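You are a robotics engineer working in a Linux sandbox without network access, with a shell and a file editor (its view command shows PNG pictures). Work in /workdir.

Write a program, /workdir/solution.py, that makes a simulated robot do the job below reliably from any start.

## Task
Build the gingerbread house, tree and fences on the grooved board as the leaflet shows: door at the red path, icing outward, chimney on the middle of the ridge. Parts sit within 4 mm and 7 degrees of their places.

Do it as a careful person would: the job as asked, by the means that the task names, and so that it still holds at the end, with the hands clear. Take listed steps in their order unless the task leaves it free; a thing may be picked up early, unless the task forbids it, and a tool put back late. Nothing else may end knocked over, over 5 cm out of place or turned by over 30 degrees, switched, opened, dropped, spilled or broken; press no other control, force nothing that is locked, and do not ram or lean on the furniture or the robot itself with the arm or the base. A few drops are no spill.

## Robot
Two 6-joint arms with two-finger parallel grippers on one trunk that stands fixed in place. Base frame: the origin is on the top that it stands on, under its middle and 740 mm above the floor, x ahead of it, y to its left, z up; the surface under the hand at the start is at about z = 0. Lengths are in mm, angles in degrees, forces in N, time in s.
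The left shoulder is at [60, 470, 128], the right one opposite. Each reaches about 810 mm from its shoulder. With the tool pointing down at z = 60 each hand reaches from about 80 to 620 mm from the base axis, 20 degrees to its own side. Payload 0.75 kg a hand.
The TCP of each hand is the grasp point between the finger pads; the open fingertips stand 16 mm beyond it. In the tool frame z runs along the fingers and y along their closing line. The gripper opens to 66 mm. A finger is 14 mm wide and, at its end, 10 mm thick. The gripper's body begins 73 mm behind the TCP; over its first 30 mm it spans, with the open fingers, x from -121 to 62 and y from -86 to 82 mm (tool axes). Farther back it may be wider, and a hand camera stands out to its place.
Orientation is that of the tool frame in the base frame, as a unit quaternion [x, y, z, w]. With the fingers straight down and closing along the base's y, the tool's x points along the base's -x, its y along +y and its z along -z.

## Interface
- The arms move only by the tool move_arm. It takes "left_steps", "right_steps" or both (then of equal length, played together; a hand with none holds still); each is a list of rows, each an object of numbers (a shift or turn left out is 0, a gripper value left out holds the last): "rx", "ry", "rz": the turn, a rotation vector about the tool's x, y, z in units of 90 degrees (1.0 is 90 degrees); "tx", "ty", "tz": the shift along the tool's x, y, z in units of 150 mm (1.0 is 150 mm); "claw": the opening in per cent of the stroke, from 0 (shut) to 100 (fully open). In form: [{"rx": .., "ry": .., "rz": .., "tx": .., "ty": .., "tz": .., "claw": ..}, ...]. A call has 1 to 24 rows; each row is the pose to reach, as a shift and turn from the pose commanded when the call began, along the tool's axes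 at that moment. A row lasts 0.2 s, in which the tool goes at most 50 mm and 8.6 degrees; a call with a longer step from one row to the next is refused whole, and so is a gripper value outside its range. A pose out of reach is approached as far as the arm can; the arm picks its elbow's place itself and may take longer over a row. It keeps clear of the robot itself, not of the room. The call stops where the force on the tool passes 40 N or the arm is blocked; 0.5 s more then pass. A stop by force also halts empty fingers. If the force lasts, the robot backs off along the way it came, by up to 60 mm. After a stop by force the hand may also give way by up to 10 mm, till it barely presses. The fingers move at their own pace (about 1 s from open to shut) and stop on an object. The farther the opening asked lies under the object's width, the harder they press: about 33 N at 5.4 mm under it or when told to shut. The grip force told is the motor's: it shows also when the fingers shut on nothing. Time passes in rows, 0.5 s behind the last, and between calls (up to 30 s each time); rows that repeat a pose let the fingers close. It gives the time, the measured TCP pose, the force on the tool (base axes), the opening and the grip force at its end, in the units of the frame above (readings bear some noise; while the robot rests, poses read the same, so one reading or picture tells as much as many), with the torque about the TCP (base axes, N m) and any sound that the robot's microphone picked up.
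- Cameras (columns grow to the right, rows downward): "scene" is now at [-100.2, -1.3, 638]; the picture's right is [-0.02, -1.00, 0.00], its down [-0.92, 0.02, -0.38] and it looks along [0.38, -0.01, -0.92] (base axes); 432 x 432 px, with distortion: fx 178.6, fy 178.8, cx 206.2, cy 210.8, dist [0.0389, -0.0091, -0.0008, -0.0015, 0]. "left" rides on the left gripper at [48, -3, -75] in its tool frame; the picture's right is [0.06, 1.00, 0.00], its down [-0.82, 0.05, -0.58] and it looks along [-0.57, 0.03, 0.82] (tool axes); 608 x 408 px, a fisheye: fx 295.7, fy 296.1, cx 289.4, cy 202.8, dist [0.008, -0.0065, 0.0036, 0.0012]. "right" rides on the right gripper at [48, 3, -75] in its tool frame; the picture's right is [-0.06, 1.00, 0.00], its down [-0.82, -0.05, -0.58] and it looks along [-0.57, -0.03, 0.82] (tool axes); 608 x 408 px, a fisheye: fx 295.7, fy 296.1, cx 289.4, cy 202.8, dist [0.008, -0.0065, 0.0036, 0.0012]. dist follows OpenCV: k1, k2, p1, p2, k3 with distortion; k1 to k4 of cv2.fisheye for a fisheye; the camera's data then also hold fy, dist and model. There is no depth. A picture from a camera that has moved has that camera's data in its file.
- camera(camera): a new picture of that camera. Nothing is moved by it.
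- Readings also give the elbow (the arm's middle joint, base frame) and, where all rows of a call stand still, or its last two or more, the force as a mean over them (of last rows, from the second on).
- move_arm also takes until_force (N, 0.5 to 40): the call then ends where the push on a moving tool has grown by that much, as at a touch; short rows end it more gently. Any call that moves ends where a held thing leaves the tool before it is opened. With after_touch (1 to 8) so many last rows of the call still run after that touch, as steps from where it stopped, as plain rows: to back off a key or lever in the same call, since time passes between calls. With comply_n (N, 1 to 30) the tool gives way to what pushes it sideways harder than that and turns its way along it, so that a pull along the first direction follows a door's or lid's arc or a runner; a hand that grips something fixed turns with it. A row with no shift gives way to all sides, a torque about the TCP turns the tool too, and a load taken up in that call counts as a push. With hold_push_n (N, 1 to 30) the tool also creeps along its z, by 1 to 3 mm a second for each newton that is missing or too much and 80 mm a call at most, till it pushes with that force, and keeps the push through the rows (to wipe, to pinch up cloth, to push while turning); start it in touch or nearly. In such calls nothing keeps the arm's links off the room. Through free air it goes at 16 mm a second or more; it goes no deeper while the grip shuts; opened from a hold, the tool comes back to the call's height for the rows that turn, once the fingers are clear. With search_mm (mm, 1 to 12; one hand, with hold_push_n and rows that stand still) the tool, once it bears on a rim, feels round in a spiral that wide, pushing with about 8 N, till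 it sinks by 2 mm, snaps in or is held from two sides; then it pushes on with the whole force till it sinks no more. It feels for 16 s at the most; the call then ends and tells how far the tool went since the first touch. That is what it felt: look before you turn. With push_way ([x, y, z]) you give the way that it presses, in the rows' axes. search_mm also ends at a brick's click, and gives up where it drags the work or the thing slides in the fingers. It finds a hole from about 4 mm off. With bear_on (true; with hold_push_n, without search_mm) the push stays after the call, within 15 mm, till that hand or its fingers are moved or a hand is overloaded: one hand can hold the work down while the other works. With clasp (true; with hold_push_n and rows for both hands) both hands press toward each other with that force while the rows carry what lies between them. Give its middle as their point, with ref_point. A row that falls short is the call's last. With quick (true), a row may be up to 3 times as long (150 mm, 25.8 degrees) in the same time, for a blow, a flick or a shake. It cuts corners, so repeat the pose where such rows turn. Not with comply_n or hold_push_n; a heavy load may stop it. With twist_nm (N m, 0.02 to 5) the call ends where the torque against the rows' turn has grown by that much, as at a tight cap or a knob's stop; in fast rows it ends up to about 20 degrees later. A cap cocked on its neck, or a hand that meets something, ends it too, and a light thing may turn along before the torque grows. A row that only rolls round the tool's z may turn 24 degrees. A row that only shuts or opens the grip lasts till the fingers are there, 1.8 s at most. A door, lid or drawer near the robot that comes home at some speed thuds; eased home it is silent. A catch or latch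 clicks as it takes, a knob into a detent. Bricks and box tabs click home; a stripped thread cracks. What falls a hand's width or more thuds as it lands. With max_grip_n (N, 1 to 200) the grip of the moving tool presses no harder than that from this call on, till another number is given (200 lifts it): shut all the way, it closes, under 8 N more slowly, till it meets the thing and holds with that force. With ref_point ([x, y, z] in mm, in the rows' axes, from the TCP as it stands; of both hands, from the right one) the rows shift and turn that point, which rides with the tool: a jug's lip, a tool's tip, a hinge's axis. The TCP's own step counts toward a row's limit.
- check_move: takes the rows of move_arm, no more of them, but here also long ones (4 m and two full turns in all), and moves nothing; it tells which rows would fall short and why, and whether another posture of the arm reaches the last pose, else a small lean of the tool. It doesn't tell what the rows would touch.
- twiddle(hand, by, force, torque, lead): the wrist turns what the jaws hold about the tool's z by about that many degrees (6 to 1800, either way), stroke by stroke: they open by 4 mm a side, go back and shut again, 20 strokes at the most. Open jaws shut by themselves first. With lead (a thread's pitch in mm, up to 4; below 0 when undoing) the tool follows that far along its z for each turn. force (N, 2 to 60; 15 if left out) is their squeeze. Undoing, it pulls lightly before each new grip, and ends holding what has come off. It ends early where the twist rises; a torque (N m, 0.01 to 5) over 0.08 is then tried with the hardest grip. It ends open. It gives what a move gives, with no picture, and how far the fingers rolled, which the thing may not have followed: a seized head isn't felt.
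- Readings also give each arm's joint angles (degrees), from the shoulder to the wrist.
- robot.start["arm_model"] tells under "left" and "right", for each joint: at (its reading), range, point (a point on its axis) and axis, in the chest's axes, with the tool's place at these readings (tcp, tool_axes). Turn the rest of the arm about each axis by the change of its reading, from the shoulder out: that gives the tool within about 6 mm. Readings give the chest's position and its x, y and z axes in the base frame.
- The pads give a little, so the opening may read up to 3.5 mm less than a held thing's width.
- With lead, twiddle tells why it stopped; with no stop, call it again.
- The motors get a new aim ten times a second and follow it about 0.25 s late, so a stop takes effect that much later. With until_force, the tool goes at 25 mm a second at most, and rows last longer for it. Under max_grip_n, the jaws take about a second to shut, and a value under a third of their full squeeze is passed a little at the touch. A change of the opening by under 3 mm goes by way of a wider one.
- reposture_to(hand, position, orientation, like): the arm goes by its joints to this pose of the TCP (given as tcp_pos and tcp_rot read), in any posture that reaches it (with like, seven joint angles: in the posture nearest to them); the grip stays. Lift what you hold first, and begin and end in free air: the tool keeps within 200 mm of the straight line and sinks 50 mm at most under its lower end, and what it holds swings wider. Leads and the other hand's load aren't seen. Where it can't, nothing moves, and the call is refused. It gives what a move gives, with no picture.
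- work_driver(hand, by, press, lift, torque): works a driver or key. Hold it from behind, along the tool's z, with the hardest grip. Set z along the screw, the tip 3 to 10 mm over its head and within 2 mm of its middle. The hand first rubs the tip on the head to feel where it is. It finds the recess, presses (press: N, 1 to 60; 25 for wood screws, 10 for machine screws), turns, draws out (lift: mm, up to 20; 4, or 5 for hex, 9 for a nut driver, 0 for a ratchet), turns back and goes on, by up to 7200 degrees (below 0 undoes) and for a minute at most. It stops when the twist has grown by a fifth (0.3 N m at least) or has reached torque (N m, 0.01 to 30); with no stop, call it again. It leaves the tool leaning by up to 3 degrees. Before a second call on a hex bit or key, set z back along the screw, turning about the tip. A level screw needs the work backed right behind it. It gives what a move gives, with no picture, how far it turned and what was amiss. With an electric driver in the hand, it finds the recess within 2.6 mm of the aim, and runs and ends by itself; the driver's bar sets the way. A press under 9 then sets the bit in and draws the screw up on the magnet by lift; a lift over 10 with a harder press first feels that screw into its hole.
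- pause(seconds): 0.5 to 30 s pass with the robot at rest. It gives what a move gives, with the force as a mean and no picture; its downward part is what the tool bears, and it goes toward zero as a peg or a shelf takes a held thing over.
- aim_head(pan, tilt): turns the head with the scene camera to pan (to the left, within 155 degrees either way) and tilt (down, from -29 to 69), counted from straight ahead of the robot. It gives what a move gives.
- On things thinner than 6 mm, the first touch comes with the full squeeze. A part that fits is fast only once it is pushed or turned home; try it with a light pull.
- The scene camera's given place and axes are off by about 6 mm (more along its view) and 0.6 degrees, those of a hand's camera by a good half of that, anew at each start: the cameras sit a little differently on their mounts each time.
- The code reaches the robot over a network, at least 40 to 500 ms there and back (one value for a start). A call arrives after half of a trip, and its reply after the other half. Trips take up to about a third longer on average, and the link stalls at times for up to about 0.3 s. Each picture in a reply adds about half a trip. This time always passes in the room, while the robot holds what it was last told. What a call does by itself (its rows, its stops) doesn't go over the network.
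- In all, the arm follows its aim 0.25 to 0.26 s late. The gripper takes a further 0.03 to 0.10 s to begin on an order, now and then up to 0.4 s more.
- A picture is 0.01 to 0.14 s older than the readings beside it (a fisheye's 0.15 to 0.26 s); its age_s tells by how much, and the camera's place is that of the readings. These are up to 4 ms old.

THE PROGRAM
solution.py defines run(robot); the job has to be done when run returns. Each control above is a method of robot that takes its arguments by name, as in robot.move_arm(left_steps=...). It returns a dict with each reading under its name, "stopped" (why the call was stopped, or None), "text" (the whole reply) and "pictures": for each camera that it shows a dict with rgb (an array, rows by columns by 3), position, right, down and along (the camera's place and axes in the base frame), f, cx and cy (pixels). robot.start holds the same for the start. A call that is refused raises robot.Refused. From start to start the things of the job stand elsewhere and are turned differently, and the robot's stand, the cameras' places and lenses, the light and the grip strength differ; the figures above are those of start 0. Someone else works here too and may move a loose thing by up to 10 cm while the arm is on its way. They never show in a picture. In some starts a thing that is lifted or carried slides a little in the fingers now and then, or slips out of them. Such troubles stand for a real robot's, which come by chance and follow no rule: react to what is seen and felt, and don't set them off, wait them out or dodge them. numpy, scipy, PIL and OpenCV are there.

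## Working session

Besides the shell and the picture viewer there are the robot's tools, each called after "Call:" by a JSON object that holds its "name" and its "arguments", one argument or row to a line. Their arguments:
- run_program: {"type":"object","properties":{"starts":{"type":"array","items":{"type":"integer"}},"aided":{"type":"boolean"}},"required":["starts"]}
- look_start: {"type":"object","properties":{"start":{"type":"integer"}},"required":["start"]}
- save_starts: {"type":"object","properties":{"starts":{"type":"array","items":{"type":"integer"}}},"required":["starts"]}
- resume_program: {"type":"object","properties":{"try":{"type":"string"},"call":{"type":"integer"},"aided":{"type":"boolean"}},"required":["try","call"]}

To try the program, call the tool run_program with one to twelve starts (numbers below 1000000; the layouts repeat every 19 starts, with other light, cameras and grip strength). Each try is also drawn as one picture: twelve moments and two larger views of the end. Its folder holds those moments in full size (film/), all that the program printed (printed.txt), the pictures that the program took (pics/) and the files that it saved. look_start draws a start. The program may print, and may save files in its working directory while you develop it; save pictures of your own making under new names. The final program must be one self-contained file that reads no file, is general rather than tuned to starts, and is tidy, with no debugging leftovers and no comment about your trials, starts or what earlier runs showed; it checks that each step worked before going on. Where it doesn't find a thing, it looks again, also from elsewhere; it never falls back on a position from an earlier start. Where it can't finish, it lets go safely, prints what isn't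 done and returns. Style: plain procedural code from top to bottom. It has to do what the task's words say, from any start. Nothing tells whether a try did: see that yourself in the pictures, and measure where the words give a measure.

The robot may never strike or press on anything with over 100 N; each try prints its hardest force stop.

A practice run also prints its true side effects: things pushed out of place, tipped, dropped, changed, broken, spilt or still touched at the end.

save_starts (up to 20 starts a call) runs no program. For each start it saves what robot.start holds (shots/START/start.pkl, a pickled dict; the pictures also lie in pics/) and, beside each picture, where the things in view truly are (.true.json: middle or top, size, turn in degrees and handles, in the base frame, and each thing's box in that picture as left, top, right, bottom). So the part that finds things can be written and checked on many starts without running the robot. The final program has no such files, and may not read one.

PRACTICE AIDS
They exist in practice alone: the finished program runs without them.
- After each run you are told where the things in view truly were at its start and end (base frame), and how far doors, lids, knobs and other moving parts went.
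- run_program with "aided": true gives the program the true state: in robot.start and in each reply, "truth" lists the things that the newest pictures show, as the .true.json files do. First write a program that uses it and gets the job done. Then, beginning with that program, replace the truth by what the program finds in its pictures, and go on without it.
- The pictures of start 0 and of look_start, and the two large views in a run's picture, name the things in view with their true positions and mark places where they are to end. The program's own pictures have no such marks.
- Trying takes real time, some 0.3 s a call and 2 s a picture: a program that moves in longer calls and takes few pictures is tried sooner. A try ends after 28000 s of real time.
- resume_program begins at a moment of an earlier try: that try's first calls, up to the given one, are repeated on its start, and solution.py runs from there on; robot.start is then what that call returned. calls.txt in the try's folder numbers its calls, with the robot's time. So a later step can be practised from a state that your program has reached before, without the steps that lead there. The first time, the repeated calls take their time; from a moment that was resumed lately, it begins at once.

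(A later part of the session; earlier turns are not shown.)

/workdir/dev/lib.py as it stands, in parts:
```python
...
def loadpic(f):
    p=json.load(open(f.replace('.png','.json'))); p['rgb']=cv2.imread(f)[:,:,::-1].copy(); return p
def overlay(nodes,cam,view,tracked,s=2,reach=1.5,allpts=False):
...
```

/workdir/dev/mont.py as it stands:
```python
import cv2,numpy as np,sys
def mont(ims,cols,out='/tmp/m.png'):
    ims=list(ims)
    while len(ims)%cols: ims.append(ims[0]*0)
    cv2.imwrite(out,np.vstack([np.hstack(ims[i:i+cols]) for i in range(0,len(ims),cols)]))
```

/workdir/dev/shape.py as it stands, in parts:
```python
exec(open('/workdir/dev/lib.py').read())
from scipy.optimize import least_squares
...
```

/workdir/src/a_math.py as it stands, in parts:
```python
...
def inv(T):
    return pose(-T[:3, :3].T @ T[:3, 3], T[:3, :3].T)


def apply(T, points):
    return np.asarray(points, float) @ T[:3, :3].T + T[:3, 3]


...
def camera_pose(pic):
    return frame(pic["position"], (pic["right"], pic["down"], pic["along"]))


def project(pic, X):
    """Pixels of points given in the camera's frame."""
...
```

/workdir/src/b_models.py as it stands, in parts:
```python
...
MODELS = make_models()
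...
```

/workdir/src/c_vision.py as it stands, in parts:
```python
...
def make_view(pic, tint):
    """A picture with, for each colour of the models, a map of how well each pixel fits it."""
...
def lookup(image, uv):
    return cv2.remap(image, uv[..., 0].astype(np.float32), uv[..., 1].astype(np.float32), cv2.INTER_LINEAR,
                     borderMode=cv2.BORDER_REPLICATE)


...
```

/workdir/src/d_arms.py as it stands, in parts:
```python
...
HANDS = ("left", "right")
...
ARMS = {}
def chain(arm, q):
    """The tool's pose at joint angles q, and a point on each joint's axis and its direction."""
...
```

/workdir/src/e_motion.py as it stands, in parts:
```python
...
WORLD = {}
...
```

Call:
{"name": "run_program", "arguments": {
  "starts": [9],
  "aided": true
}}

```text
start 9: the program ran to its end; ended at 503 s after 197 calls; force stops 0; side effects: house wall is still touched; picture: runs/012_start9/film.png
truly, at the start (base frame, mm): grooved white board middle [232.0, -8.0, 10.0], turned -71.0 degrees; gingerbread gable with the door middle [295.0, 291.0, 76.0], turned -86.0 degrees; gingerbread gable with the window middle [351.0, 294.0, 76.0], turned -86.0 degrees; gingerbread side wall middle [183.0, 283.0, 34.0], turned -86.0 degrees; gingerbread roof panel middle [287.0, -262.0, 53.0], turned -90.0 degrees; gingerbread fence middle [186.0, -240.0, 31.0], turned -90.0 degrees; gingerbread side wall middle [239.0, 287.0, 34.0], turned -86.0 degrees; gingerbread roof panel middle [349.0, -262.0, 53.0], turned -90.0 degrees; gingerbread fence middle [186.0, -340.0, 31.0], turned -90.0 degrees; lower half of the tree middle [236.0, -240.0, 41.0], turned -90.0 degrees; upper half of the tree middle [236.0, -340.0, 53.0], turned -90.0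 degrees; gingerbread chimney middle [393.0, -426.0, 27.0], turned 76.0 degrees; wall rack middle [267.0, 289.0, 9.0], turned -86.0 degrees; green staff t-shirt middle [507.0, 143.0, 44.0]; roof rack middle [270.0, -290.0, 9.0], turned -90.0 degrees; gingerbread house leaflet middle [549.0, -302.0, 133.0], turned -92.0 degrees
truly, at the end (base frame, mm): grooved white board middle [232.0, -8.0, 10.0], turned -71.0 degrees; gingerbread gable with the door middle [198.0, 22.0, 76.0], turned -71.0 degrees; gingerbread gable with the window middle [284.0, 51.0, 76.0], turned 109.0 degrees; gingerbread side wall middle [255.0, 4.0, 225.0], turned 18.0 degrees; gingerbread roof panel middle [287.0, -262.0, 53.0], turned -90.0 degrees; gingerbread fence middle [186.0, -240.0, 31.0], turned -90.0 degrees; gingerbread side wall middle [229.0, 76.0, 48.0], turned -161.0 degrees; gingerbread roof panel middle [349.0, -262.0, 53.0], turned -90.0 degrees; gingerbread fence middle [186.0, -340.0, 31.0], turned -90.0 degrees; lower half of the tree middle [236.0, -240.0, 41.0], turned -90.0 degrees; upper half of the tree middle [236.0, -340.0, 53.0], turned -90.0 degrees; gingerbread chimney middle [393.0, -426.0, 27.0], turned 76.0 degrees; roof rack middle [270.0, -290.0, 9.0], turned -90.0 degrees; green staff t-shirt middle [507.0, 143.0, 44.0]; gingerbread house leaflet middle [549.0, -302.0, 133.0], turned -92.0 degrees; wall rack middle [266.0, 289.0, 9.0], turned -86.0 degrees
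CRASH Trouble('the right arm was stopped: stopped in row 7 (right hand): the arm was blocked (upper arm on something outside); the commanded pose is now the measured one')
```

```bash
cd /workdir; cat runs/012*/log.txt | cut -c1-230 | head -120
```

```text
[5 t9 c18]   survey  -> []board [227.  -5.] -72 roof rack [ 263. -289.] -91 wall rack [261. 292.] -86 heap [502. 148.] 12 leaflet [ 545. -303.] -101 chimney [ 380. -422.] 73
[5 t9 c18] calibrate 
[5 t9 c18]   viewpoints left eye -> [(0.39, -27.1), (0.4, -27.1), (0.43, -27.1)]
[8 t36 c19]   fit#1 OK x1 l bo 298/371 | board spot[14.  -6.2 16.8  0.2 -3.9 -0.1]
[8 t36 c19]   adjust  -> misfit 0.39 board [222.4 -17. ] -72.8
[8 t36 c20]   viewpoints left eye -> [(0.43, -26.9), (0.41, -26.3), (0.41, -26.3)]
[12 t51 c20]   fit#2 OK x1 l bo 277/326 | board spot[ 3.8  0.7  3.8  0.4 -0.8  0. ]
[12 t51 c21]   adjust  -> misfit 0.45 board [220.6 -15. ] -72.3
[12 t51 c21]   viewpoints left eye -> [(0.39, -21.8), (0.43, -21.5), (0.41, -20.4)]
[16 t68 c22]   fit#3 OK x1 l bo 277/345 | board spot[-1.3 -0.2  0.1 -0.1  0.4 -0.2]
[16 t68 c22]   adjust  -> misfit 0.47 board [219.9 -16. ] -72.9
[16 t68 c23]   viewpoints left eye -> [(0.54, -20.4), (0.68, -21.5), (0.57, -20.0)]
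[20 t85 c24]   fit#4 OK x1 l bo 359/400 | board spot[ 2.  -0.8 -1.5  0.1 -0.4  0.5]
[20 t85 c24]   adjust  -> misfit 0.52 board [218.8 -16.2] -73.1
[20 t85 c25]   viewpoints left eye -> [(0.46, -15.6), (0.48, -15.5), (0.58, -15.5)]
[23 t98 c25]   fit#5 OK x1 l bo 360/422 | board spot[ 0.3  0.2  0.4  0.2 -0.2  0.1]
[23 t98 c26]   adjust  -> misfit 0.52 board [218.5 -16.2] -72.9
[23 t98 c26]   viewpoints left eye -> [(0.41, -14.9), (0.48, -15.3), (0.49, -15.1)]
[26 t110 c27]   fit#6 OK x1 l bo 315/373 | board spot[ 0.5  0.2 -0.2  0.   0.3  0.1]
[26 t110 c28]   adjust  -> misfit 0.53 board [218.6 -15.7] -72.9
[27 t116 c28]   viewpoints right eye -> [(0.39, -27.1), (0.41, -27.1), (0.49, -27.1)]
[30 t126 c29]   fit#7 OK x1 r bo 330/373 | board spot[ 7.9  9.9 -3.8  1.4  1.8 -1.1]
[30 t126 c31]   adjust  -> misfit 0.54 board [226.7 -12.9] -72.0
[30 t126 c31]   viewpoints right eye -> [(0.41, -24.2), (0.43, -23.8), (0.49, -24.3)]
[33 t140 c32]   fit#8 OK x1 r bo 334/378 | board spot[ 0.8 -4.2  3.5 -1.6 -0.1  0.7]
[33 t140 c33]   adjust  -> misfit 0.55 board [232.4 -10.6] -71.3
[33 t140 c34]   viewpoints right eye -> [(0.41, -22.5), (0.38, -21.9), (0.38, -21.2)]
[35 t148 c34]   fit#9 OK x1 r bo 305/368 | board spot[-0.6 -0.9 -0.3 -0.3  0.2 -0. ]
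[35 t148 c35]   adjust  -> misfit 0.54 board [232.  -10.8] -71.4
[35 t148 c36]   viewpoints right eye -> [(0.39, -18.4), (0.4, -18.3), (0.49, -19.1)]
[39 t164 c36]   fit#10 OK x1 r bo 307/373 | board spot[ 0.2  0.3 -0.2 -0.3  0.4  0. ]
[39 t164 c38]   adjust  -> misfit 0.56 board [232.9  -9.9] -71.5
[39 t164 c38]   viewpoints right eye -> [(0.38, -17.0), (0.38, -16.9), (0.39, -17.0)]
[42 t177 c39]   fit#11 OK x1 r bo 307/371 | board spot[-0.2  0.3  0.1  0.1  0.  -0.1]
[42 t177 c41]   adjust  -> misfit 0.55 board [232.9  -9.9] -71.4
[42 t177 c41]   viewpoints right eye -> [(0.41, -14.6), (0.46, -14.9), (0.56, -15.2)]
[45 t190 c42]   fit#12 OK x1 r bo 307/352 | board spot[-0.6 -0.1 -0.   0.  -0.   0. ]
[45 t190 c44]   adjust  -> misfit 0.55 board [233.1 -10.1] -71.4
[49 t201 c57]   survey  -> []roof rack [ 271. -293.] -90 wall rack [270. 287.] -86 heap [511. 142.] 13 leaflet [ 564. -309.] -97 chimney [ 392. -427.] 71
[49 t201 c59] look_closely wall rack
[49 t201 c59]   viewpoints left eye -> [(0.98, 1.4), (1.11, 1.6), (1.3, 1.9)]
[51 t220 c60]   fit#13 OK x1 l wara 95/119 doga 79/102 wiga 85/122 fiwa 118/134 sewa 83/97 | wall rack spot[-4.  -0.2 -1.   0.2  0.2 -0.5]
[51 t220 c61]   plan_carry door gable -> left cost 1.4 goal tcp [ -0.    0.  120.4] z [ 0.  0. -1.]
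[51 t220 c61] pick left door gable
[53 t226 c61]   fit#14 OK x1 l doga 116/126 wara 32/33 wiga 59/69 fiwa 62/73 sewa 80/87 | door gable[-0.   0.1 -0.1 -0.2 -0.   0.1] wall rack spot[ 0.8  1.1 -1.   0.1  0.1 -0. ]
[55 t230 c61]   fit#15 OK x1 l doga 57/67 wara 12/13 wiga 38/41 fiwa 39/43 sewa 51/53 | door gable[ 0.1 -0.  -0.1 -0.1  0.1 -0. ] wall rack spot[ 0.1 -0.7 -0.9  0.2  0.  -0.2]
[57 t234 c61]     settle 0.6 in 1
[58 t235 c61]   set_opening left -> 0.0 reads 6.5
[59 t238 c62]   plan_carry door gable -> left cost 1.1 goal tcp [ -0.1   0.  119.8] z [-0.  0. -1.]
[59 t238 c62] place left door gable
[60 t241 c69]   viewpoints right board -> [(1.12, 11.8), (1.15, 12.8), (2.2, 11.5)]
[64 t256 c69]   fit#16 OK x1 l+r doga 174/208 bo 388/482 | right[ 0.7  3.  -1.2  0.2  0.4  0.3] board spot[-0.6  0.  -0.3 -0.1  0.4 -0.3] grip[ 2.  -0.  -1.  -0.1 -0.1 -0.3]
[67 t260 c70]   fit#17 OK x1 l+r doga 235/249 bo 287/347 | right[-0.1  0.  -1.8  0.1 -0.1 -0.2] board spot[ 0.8 -0.6  0.2 -0.1  0.4  0.3] grip[-0.9 -0.   0.4  0.4  0.3  0.5]
[68 t263 c70]     settle 1.5 in 1
[70 t266 c70]     settle 0.8 in 2
[72 t266 c70]   fit#18 OK x1 l+r doga 236/243 bo 269/303 | right[-0.3 -0.1 -0.7 -0.   0.1 -0.2] board spot[ 0.  -0.1  0.1 -0.   0.4 -0. ] grip[-0.9 -0.1  0.  -0.1  0.1  0.2]
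[78 t276 c71]     settle 0.5 in 6
[81 t283 c71]   lower left -> [-1.5  0.2  8.1]
[83 t283 c71]   fit#19 OK x1 l+r doga 175/182 bo 269/300 | right[-0.   0.2  0.9 -0.   0.1 -0.1] board spot[-0.3 -0.2 -0.   0.1  0.4 -0. ] grip[-0.1  0.   0.  -0.1  0.2 -0.2]
[83 t283 c71]   misplacement door gable -> 8.3 mm 0.7 deg [ 0.7 -0.7  8.2  0.1 -0.7  0.1]
[86 t287 c72]   fit#20 OK x1 l+r doga 238/246 bo 291/353 | right[ 0.3  0.4 -0.1  0.1 -0.  -0. ] board spot[ 0.3  0.3 -0.   0.   0.3  0.1] grip[-0.  -0.1 -0.6  0.1  0.1  0.1]
[88 t291 c72]     settle 0.6 in 2
[90 t291 c72]   fit#21 OK x1 l+r doga 228/243 bo 267/307 | right[-0.4 -0.1 -0.4 -0.  -0.  -0. ] board spot[-0.  -0.2 -0.   0.1  0.4 -0.1] grip[-0.3  0.1  0.2 -0.1  0.  -0.1]
[94 t298 c72]     settle 0.6 in 4
[97 t304 c72]   lower left -> [-0.2 -2.  -0.1]
[99 t304 c73]   fit#22 OK x1 l+r doga 169/176 bo 279/295 | right[ 0.3 -0.   1.1 -0.1  0.   0. ] board spot[-0.1 -0.1  0.   0.1  0.3  0. ] grip[ 0.4 -0.   0.3 -0.2  1.1 -0.1]
[99 t304 c73]   misplacement door gable -> 1.1 mm 0.5 deg [ 0.5 -0.  -0.3  0.2  0.4 -0.1]
[99 t304 c73] let_go left
[101 t308 c73]   set_opening left -> 26.0 reads 26.4
[104 t311 c73]   fit#23 OK x1 r+l doga 215/227 bo 293/320 | door gable[-0.2  0.  -0.1 -0.1 -0.4  0.2] left[ 0.7 -3.5 -2.3  0.1 -0.1 -0.2] board spot[-3.2 -0.8  2.1 -0.1  0.4  0.2]
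[104 t311 c73]   misplacement door gable -> 0.6 mm 0.2 deg [ 0.3  0.  -0.4  0.1  0.   0.1]
[104 t311 c73]   misplacement door gable -> 0.6 mm 0.2 deg [ 0.3  0.  -0.4  0.1  0.   0.1]
[104 t311 c73]   misplacement door gable -> 0.6 mm 0.2 deg [ 0.3  0.  -0.4  0.1  0.   0.1]
[104 t311 c73]   misplacement door gable -> 0.6 mm 0.2 deg [ 0.3  0.  -0.4  0.1  0.   0.1]
[104 t311 c73]   misplacement door gable -> 0.6 mm 0.2 deg [ 0.3  0.  -0.4  0.1  0.   0.1]
[104 t311 c73]   misplacement door gable -> 0.6 mm 0.2 deg [ 0.3  0.  -0.4  0.1  0.   0.1]
[104 t311 c74]   plan_carry window gable -> left cost 1.4 goal tcp [ -0.    0.  120.8] z [ 0.  0. -1.]
[104 t311 c74] pick left window gable
[108 t324 c75]   fit#24 OK x1 l wiga 118/127 wara 87/88 fiwa 90/96 sewa 88/96 | window gable[ 0.1  0.1 -0.1 -0.2  0.  -0.1] wall rack spot[-1.5  1.  -0.6  0.   0.1  0.3]
[110 t326 c75]   fit#25 OK x1 l wiga 54/70 wara 61/61 fiwa 63/69 sewa 73/87 | window gable[-0.1  0.1 -0.  -0.2 -0.  -0. ] wall rack spot[ 0.  -0.1 -0.3 -0.2  0.1  0. ]
[112 t331 c75]     settle 1.1 in 1
[113 t332 c75]   set_opening left -> 0.0 reads 6.5
[114 t335 c76]   plan_carry window gable -> left cost 1.1 goal tcp [ -0.7  -0.  120.5] z [-0. -0. -1.]
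[114 t335 c76] place left window gable
[116 t344 c81]   viewpoints right board -> [(0.94, 12.0), (1.19, 12.5), (1.11, 14.7)]
[121 t364 c85]   fit#26 OK x1 l+r wiga 156/181 bo 319/345 doga 140/170 | right[ 0.8  1.5  0.9 -0.4 -0.2 -0. ] board spot[ 2.9  4.3 -0.5  0.2 -0.2  0. ] grip[ 1.6 -0.  -2.9 -0.4 -0.5  0.4]
[124 t367 c85]   fit#27 OK x1 l+r wiga 202/223 bo 214/226 doga 135/169 | right[ 2.1 -0.4 -1.2  0.  -0.   0.1] board spot[ 0.3 -2.8 -0.3  0.1 -0.  -0.1] grip[-0.3  0.   1.7 -0.4  0.5 -0.5]
[125 t371 c85]     settle 0.9 in 1
[127 t371 c86]   fit#28 OK x1 l+r wiga 201/222 bo 170/182 doga 135/162 | right[ 0.1  0.2 -0.5  0.1 -0.1  0.1] board spot[-0.1  0.1 -0.5  0.1 -0.1 -0.1] grip[-0.3  0.  -0.   0.   0.2 -0.2]
[130 t378 c86]   lower left -> [ 1.   0.2 -0. ]
[132 t378 c86]   fit#29 OK x1 l+r wiga 153/158 bo 161/169 doga 120/151 | right[-0.3 -0.7 -0.5  0.1 -0.3 -0.1] board spot[ 0.   0.3 -0.5  0.1 -0.   0.1] grip[-0.6 -0.1  0.2  0.5  0.6  0.2]
[132 t378 c86]   misplacement window gable -> 0.9 mm 0.4 deg [-0.4 -0.2 -0.2  0.2 -0.3 -0.2]
[132 t378 c86] let_go left
[134 t382 c86]   set_opening left -> 26.0 reads 26.7
[137 t385 c87]   fit#30 OK x1 r+l wiga 202/215 bo 215/226 doga 132/160 | window gable[ 0.9  0.4 -0.7 -0.1 -0.1 -0.2] left[ 1.2  2.2 -0.3  0.1 -0.3  0.4] board spot[ 1.7  1.5 -0.5 -0.1 -0.  -0.4]
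[137 t385 c87]   misplacement window gable -> 0.8 mm 0.6 deg [ 0.5  0.2 -0.8  0.1 -0.4 -0.4]
[137 t385 c87]   misplacement window gable -> 0.8 mm 0.6 deg [ 0.5  0.2 -0.8  0.1 -0.4 -0.4]
[137 t385 c87]   misplacement window gable -> 0.8 mm 0.6 deg [ 0.5  0.2 -0.8  0.1 -0.4 -0.4]
[137 t385 c87]   misplacement window gable -> 0.8 mm 0.6 deg [ 0.5  0.2 -0.8  0.1 -0.4 -0.4]
[137 t385 c87]   misplacement window gable -> 0.8 mm 0.6 deg [ 0.5  0.2 -0.8  0.1 -0.4 -0.4]
[137 t385 c87]   misplacement window gable -> 0.8 mm 0.6 deg [ 0.5  0.2 -0.8  0.1 -0.4 -0.4]
[137 t385 c87]   plan_carry first wall -> left cost 1.4 goal tcp [-0.   0.  51.4] z [ 0.  0. -1.]
[137 t385 c87] pick left first wall
[140 t395 c88]   fit#31 OK x1 l fiwa 84/94 wara 78/78 sewa 43/48 | first wall[ 0.2  0.  -0.1 -0.3  0.  -0.1] wall rack spot[-0.6 -0.7 -0.5  0.1  0.1 -0.2]
[142 t398 c88]   fit#32 OK x1 l fiwa 86/92 wara 37/38 sewa 27/30 | first wall[ 0.1  0.  -0.1 -0.2  0.  -0.1] wall rack spot[ 0.4  0.4 -1.1  0.1  0.  -0.1]
[144 t403 c88]   set_opening left -> 0.0 reads 6.0
[145 t405 c88]   plan_carry first wall -> left cost 1.1 goal tcp [ 0.5  0.  52.3] z [ 0.  0. -1.]
[145 t405 c88] place left first wall
[146 t409 c93]   viewpoints right board -> [(2.15, 9.4), (2.32, 12.0), (2.57, 9.6)]
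[149 t416 c94]   fit#33 OK x1 l+r fiwa 93/103 bo 192/208 doga 220/270 wiga 193/204 | right[ 2.2  1.7  0.3 -0.3  0.1  0. ] board spot[-2.3 -0.2 -1.9  0.  -0.1  0.4] grip[ 1.1 -0.1 -2.  -0.1 -0.4  0. ]
[152 t420 c95]   fit#34 OK x1 l+r fiwa 105/110 bo 168/180 doga 151/191 wiga 139/147 | right[ 1.2 -0.5 -1.1 -0.1 -0.1  0.1] board spot[ 0.1 -0.9 -1.1  0.1  0.1 -0. ] grip[-0.3  0.4 -0.1 -0.7 -0.  -0.5]
[154 t425 c95]     settle 0.7 in 2
[156 t425 c95]   fit#35 OK x1 l+r fiwa 82/95 bo 154/172 doga 134/177 wiga 118/121 | right[ 0.6 -0.1 -0.6 -0.  -0.1  0.1] board spot[-0.1 -0.3 -0.8  0.1  0.1 -0.1] grip[-0.3  0.1  0.5 -0.4  0.3 -0.1]
[158 t430 c95]     settle 0.8 in 2
[160 t430 c96]   fit#36 OK x1 l+r fiwa 60/64 bo 132/149 doga 124/152 wiga 93/96 | right[ 0.5 -0.4  0.  -0.  -0.1  0.1] board spot[ 0.3  0.1 -0.8  0.3  0.2 -0. ] grip[-2.4 -0.2  1.1 -0.   0.1  0.3]
[162 t435 c96]     settle 0.4 in 2
[164 t435 c97]   fit#37 OK x1 l+r fiwa 62/67 bo 139/154 doga 122/149 wiga 93/95 | right[ 0.2  1.   0.9  0.  -0.   0. ] board spot[-0.3  0.5 -2.3  0.3  0.2  0. ] grip[ 0.1 -0.1  0.   0.2  0.   0.2]
[173 t449 c97]     settle 1.6 in 9
[180 t464 c97]   lower left -> [ 2.4 -0.2  0.9]
[182 t464 c98]   fit#38 OK x1 l+r fiwa 32/36 bo 94/106 doga 71/104 wiga 63/63 | right[-0.5 -1.1 -1.4  0.1 -0.2  0. ] board spot[-0.1 -0.5 -1.  -0.   0.1 -0. ] grip[ 1.2 -0.1 -0.  -0.1 -0.2  0.2]
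```

```bash
cd /workdir && grep -v "fit#\|misplacement" runs/012*/log.txt | tail -12 | cut -c1-420; tail -3 runs/012*/calls.txt | cut -c1-300
```

```text
[182 t464 c98] let_go left
[184 t468 c98]   set_opening left -> 26.0 reads 26.0
[187 t470 c99]   plan_carry second wall -> left cost 1.6 goal tcp [-0.   0.  51.4] z [ 0.  0. -1.]
[187 t470 c99] pick left second wall
[193 t485 c100]   set_opening left -> 0.0 reads 5.9
[194 t487 c100]   plan_carry second wall -> left cost 1.2 goal tcp [ 0.5  0.  52. ] z [ 0.  0. -1.]
[194 t487 c100] place left second wall
[196 t495 c107]   viewpoints right board -> [(2.47, 9.4), (2.89, 10.0), (7.14, 14.3)]
[197 t503 c107] STOPPED stopped in row 7 (right hand): the arm was blocked (upper arm on something outside); the commanded pose is now the measured one | t: 503.2 left_tcp_pos: [255.7, 1.5, 250.8] left_tcp_rot: [-0.164, 0.986, 0.005, 0.034] left_ft_force: [-3.5, 10.1, -5.4] left_torque: [-0.16, -0.03, -0.01] left_gripper_width: 5.9 left_grip_force: 22.1 left_joint angles: [68.8, 38.8, 0.0, 26.4, -4.2, 114.5, 85.9] le
[197 t503 c107] TROUBLE in place left second wall : the right arm was stopped: stopped in row 7 (right hand): the arm was blocked (upper arm on something outside); the commanded pose is now the measured one
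[197 t503 c107] CRASH Trouble('the right arm was stopped: stopped in row 7 (right hand): the arm was blocked (upper arm on something outside); the commanded pose is now the measured one') send:790 < follow:802 < glide:819 < travel:1011 < move_to_view:1366 < watch_place:1550 < place:1580 < carry_on:1628 < carry_on:1731 < run:1662 < run:1734
[197 t503 c107] END [-1.7  0.2  0.4  4.3 -0.1 -0.5] [ 0.2 -0.5 -0.  -1.2  0.  -2.3]
195 491.5 s move_arm
196 494.8 s move_arm
197 503.2 s move_arm
```

View /workdir/runs/012_start9/film.png

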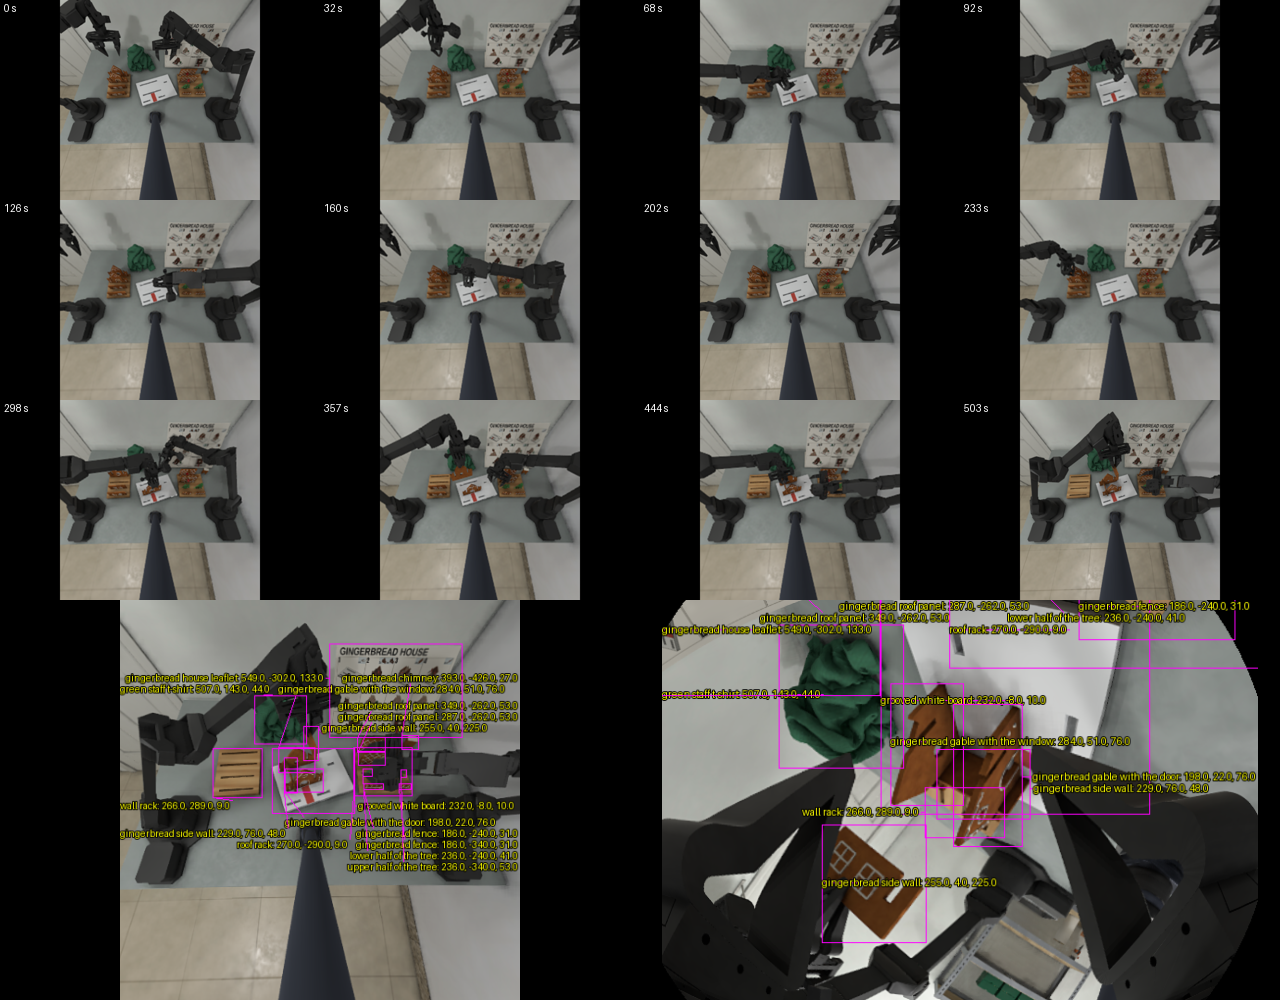

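```bash
cd /workdir && cat >> dev/lib.py <<'EOF'
def heavy(nodes): return {k:{**n,'shape':MODELS.get(n['shape'])} for k,n in nodes.items()}
def load_state(f):
    d=pickle.load(open(f,'rb')); WORLD.clear(); WORLD.update(heavy(d['world'])); import os
    for h in HANDS: ARMS[h]=dict(d['arms'][h],lens=loadpic(os.path.dirname(f)+f'/pics/000_{h}.png'))
    return d
def load_fit(run,n):
    d=pickle.load(open(f'{run}/fit{n:03d}.pkl','rb')); views={}
    for k,c in d['calls'].items():
        h=k.split()[0]; p=loadpic(f'{run}/pics/{c:03d}_{h}.png'); v=make_view(p,d['tints'][h]); v['hidden']=np.unpackbits(d['hidden'][k]).reshape(v['hidden'].shape); views[k]=v
    d.update(views=views,before=heavy(d['before']),after=heavy(d['after'])); return d
def show_fit(run,n,s=1.5,which='after',**k):
    d=load_fit(run,n); return [overlay(d[which],c,v,d['tracked'],s=s,**k) for c,v in d['views'].items()]
EOF
python3 - <<'EOF'
exec(open('/workdir/dev/lib.py').read())
load_state('runs/012_start9/state_end.pkl'); a=ARMS['right']; print(a['q'],chain(a,a['q'])[1][:3])
ims=[]
for s in (9,0,2,3,6,7,12,16):
    p=loadpic(f'shots/{s}/pics/000_scene.png'); C=camera_pose(p)
    x,y=np.meshgrid(np.arange(900,-300,-4.),np.arange(800,-800,-4.),indexing='ij')
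    im=lookup(p['rgb'][:,:,::-1].copy(),project(p,apply(inv(C),np.stack([x,y,0*x],-1))))
    for yy in (600,-600): cv2.line(im,((800-yy)//4,0),((800-yy)//4,300),(0,0,255))
    cv2.line(im,(0,50),(400,50),(0,0,255)); cv2.putText(im,str(s),(180,20),0,.7,(0,255,255),2); ims.append(im)
cv2.imwrite('/tmp/m.png',np.vstack([np.hstack(ims[:4]),np.hstack(ims[4:])]))
EOF
```

```text
[ 73.06 -28.45 141.12 -36.08  26.1   -4.7 ] [[  60.39 -469.98  128.2 ]
 [  60.39 -469.98  128.2 ]
 [  34.   -556.62  420.33]]
```

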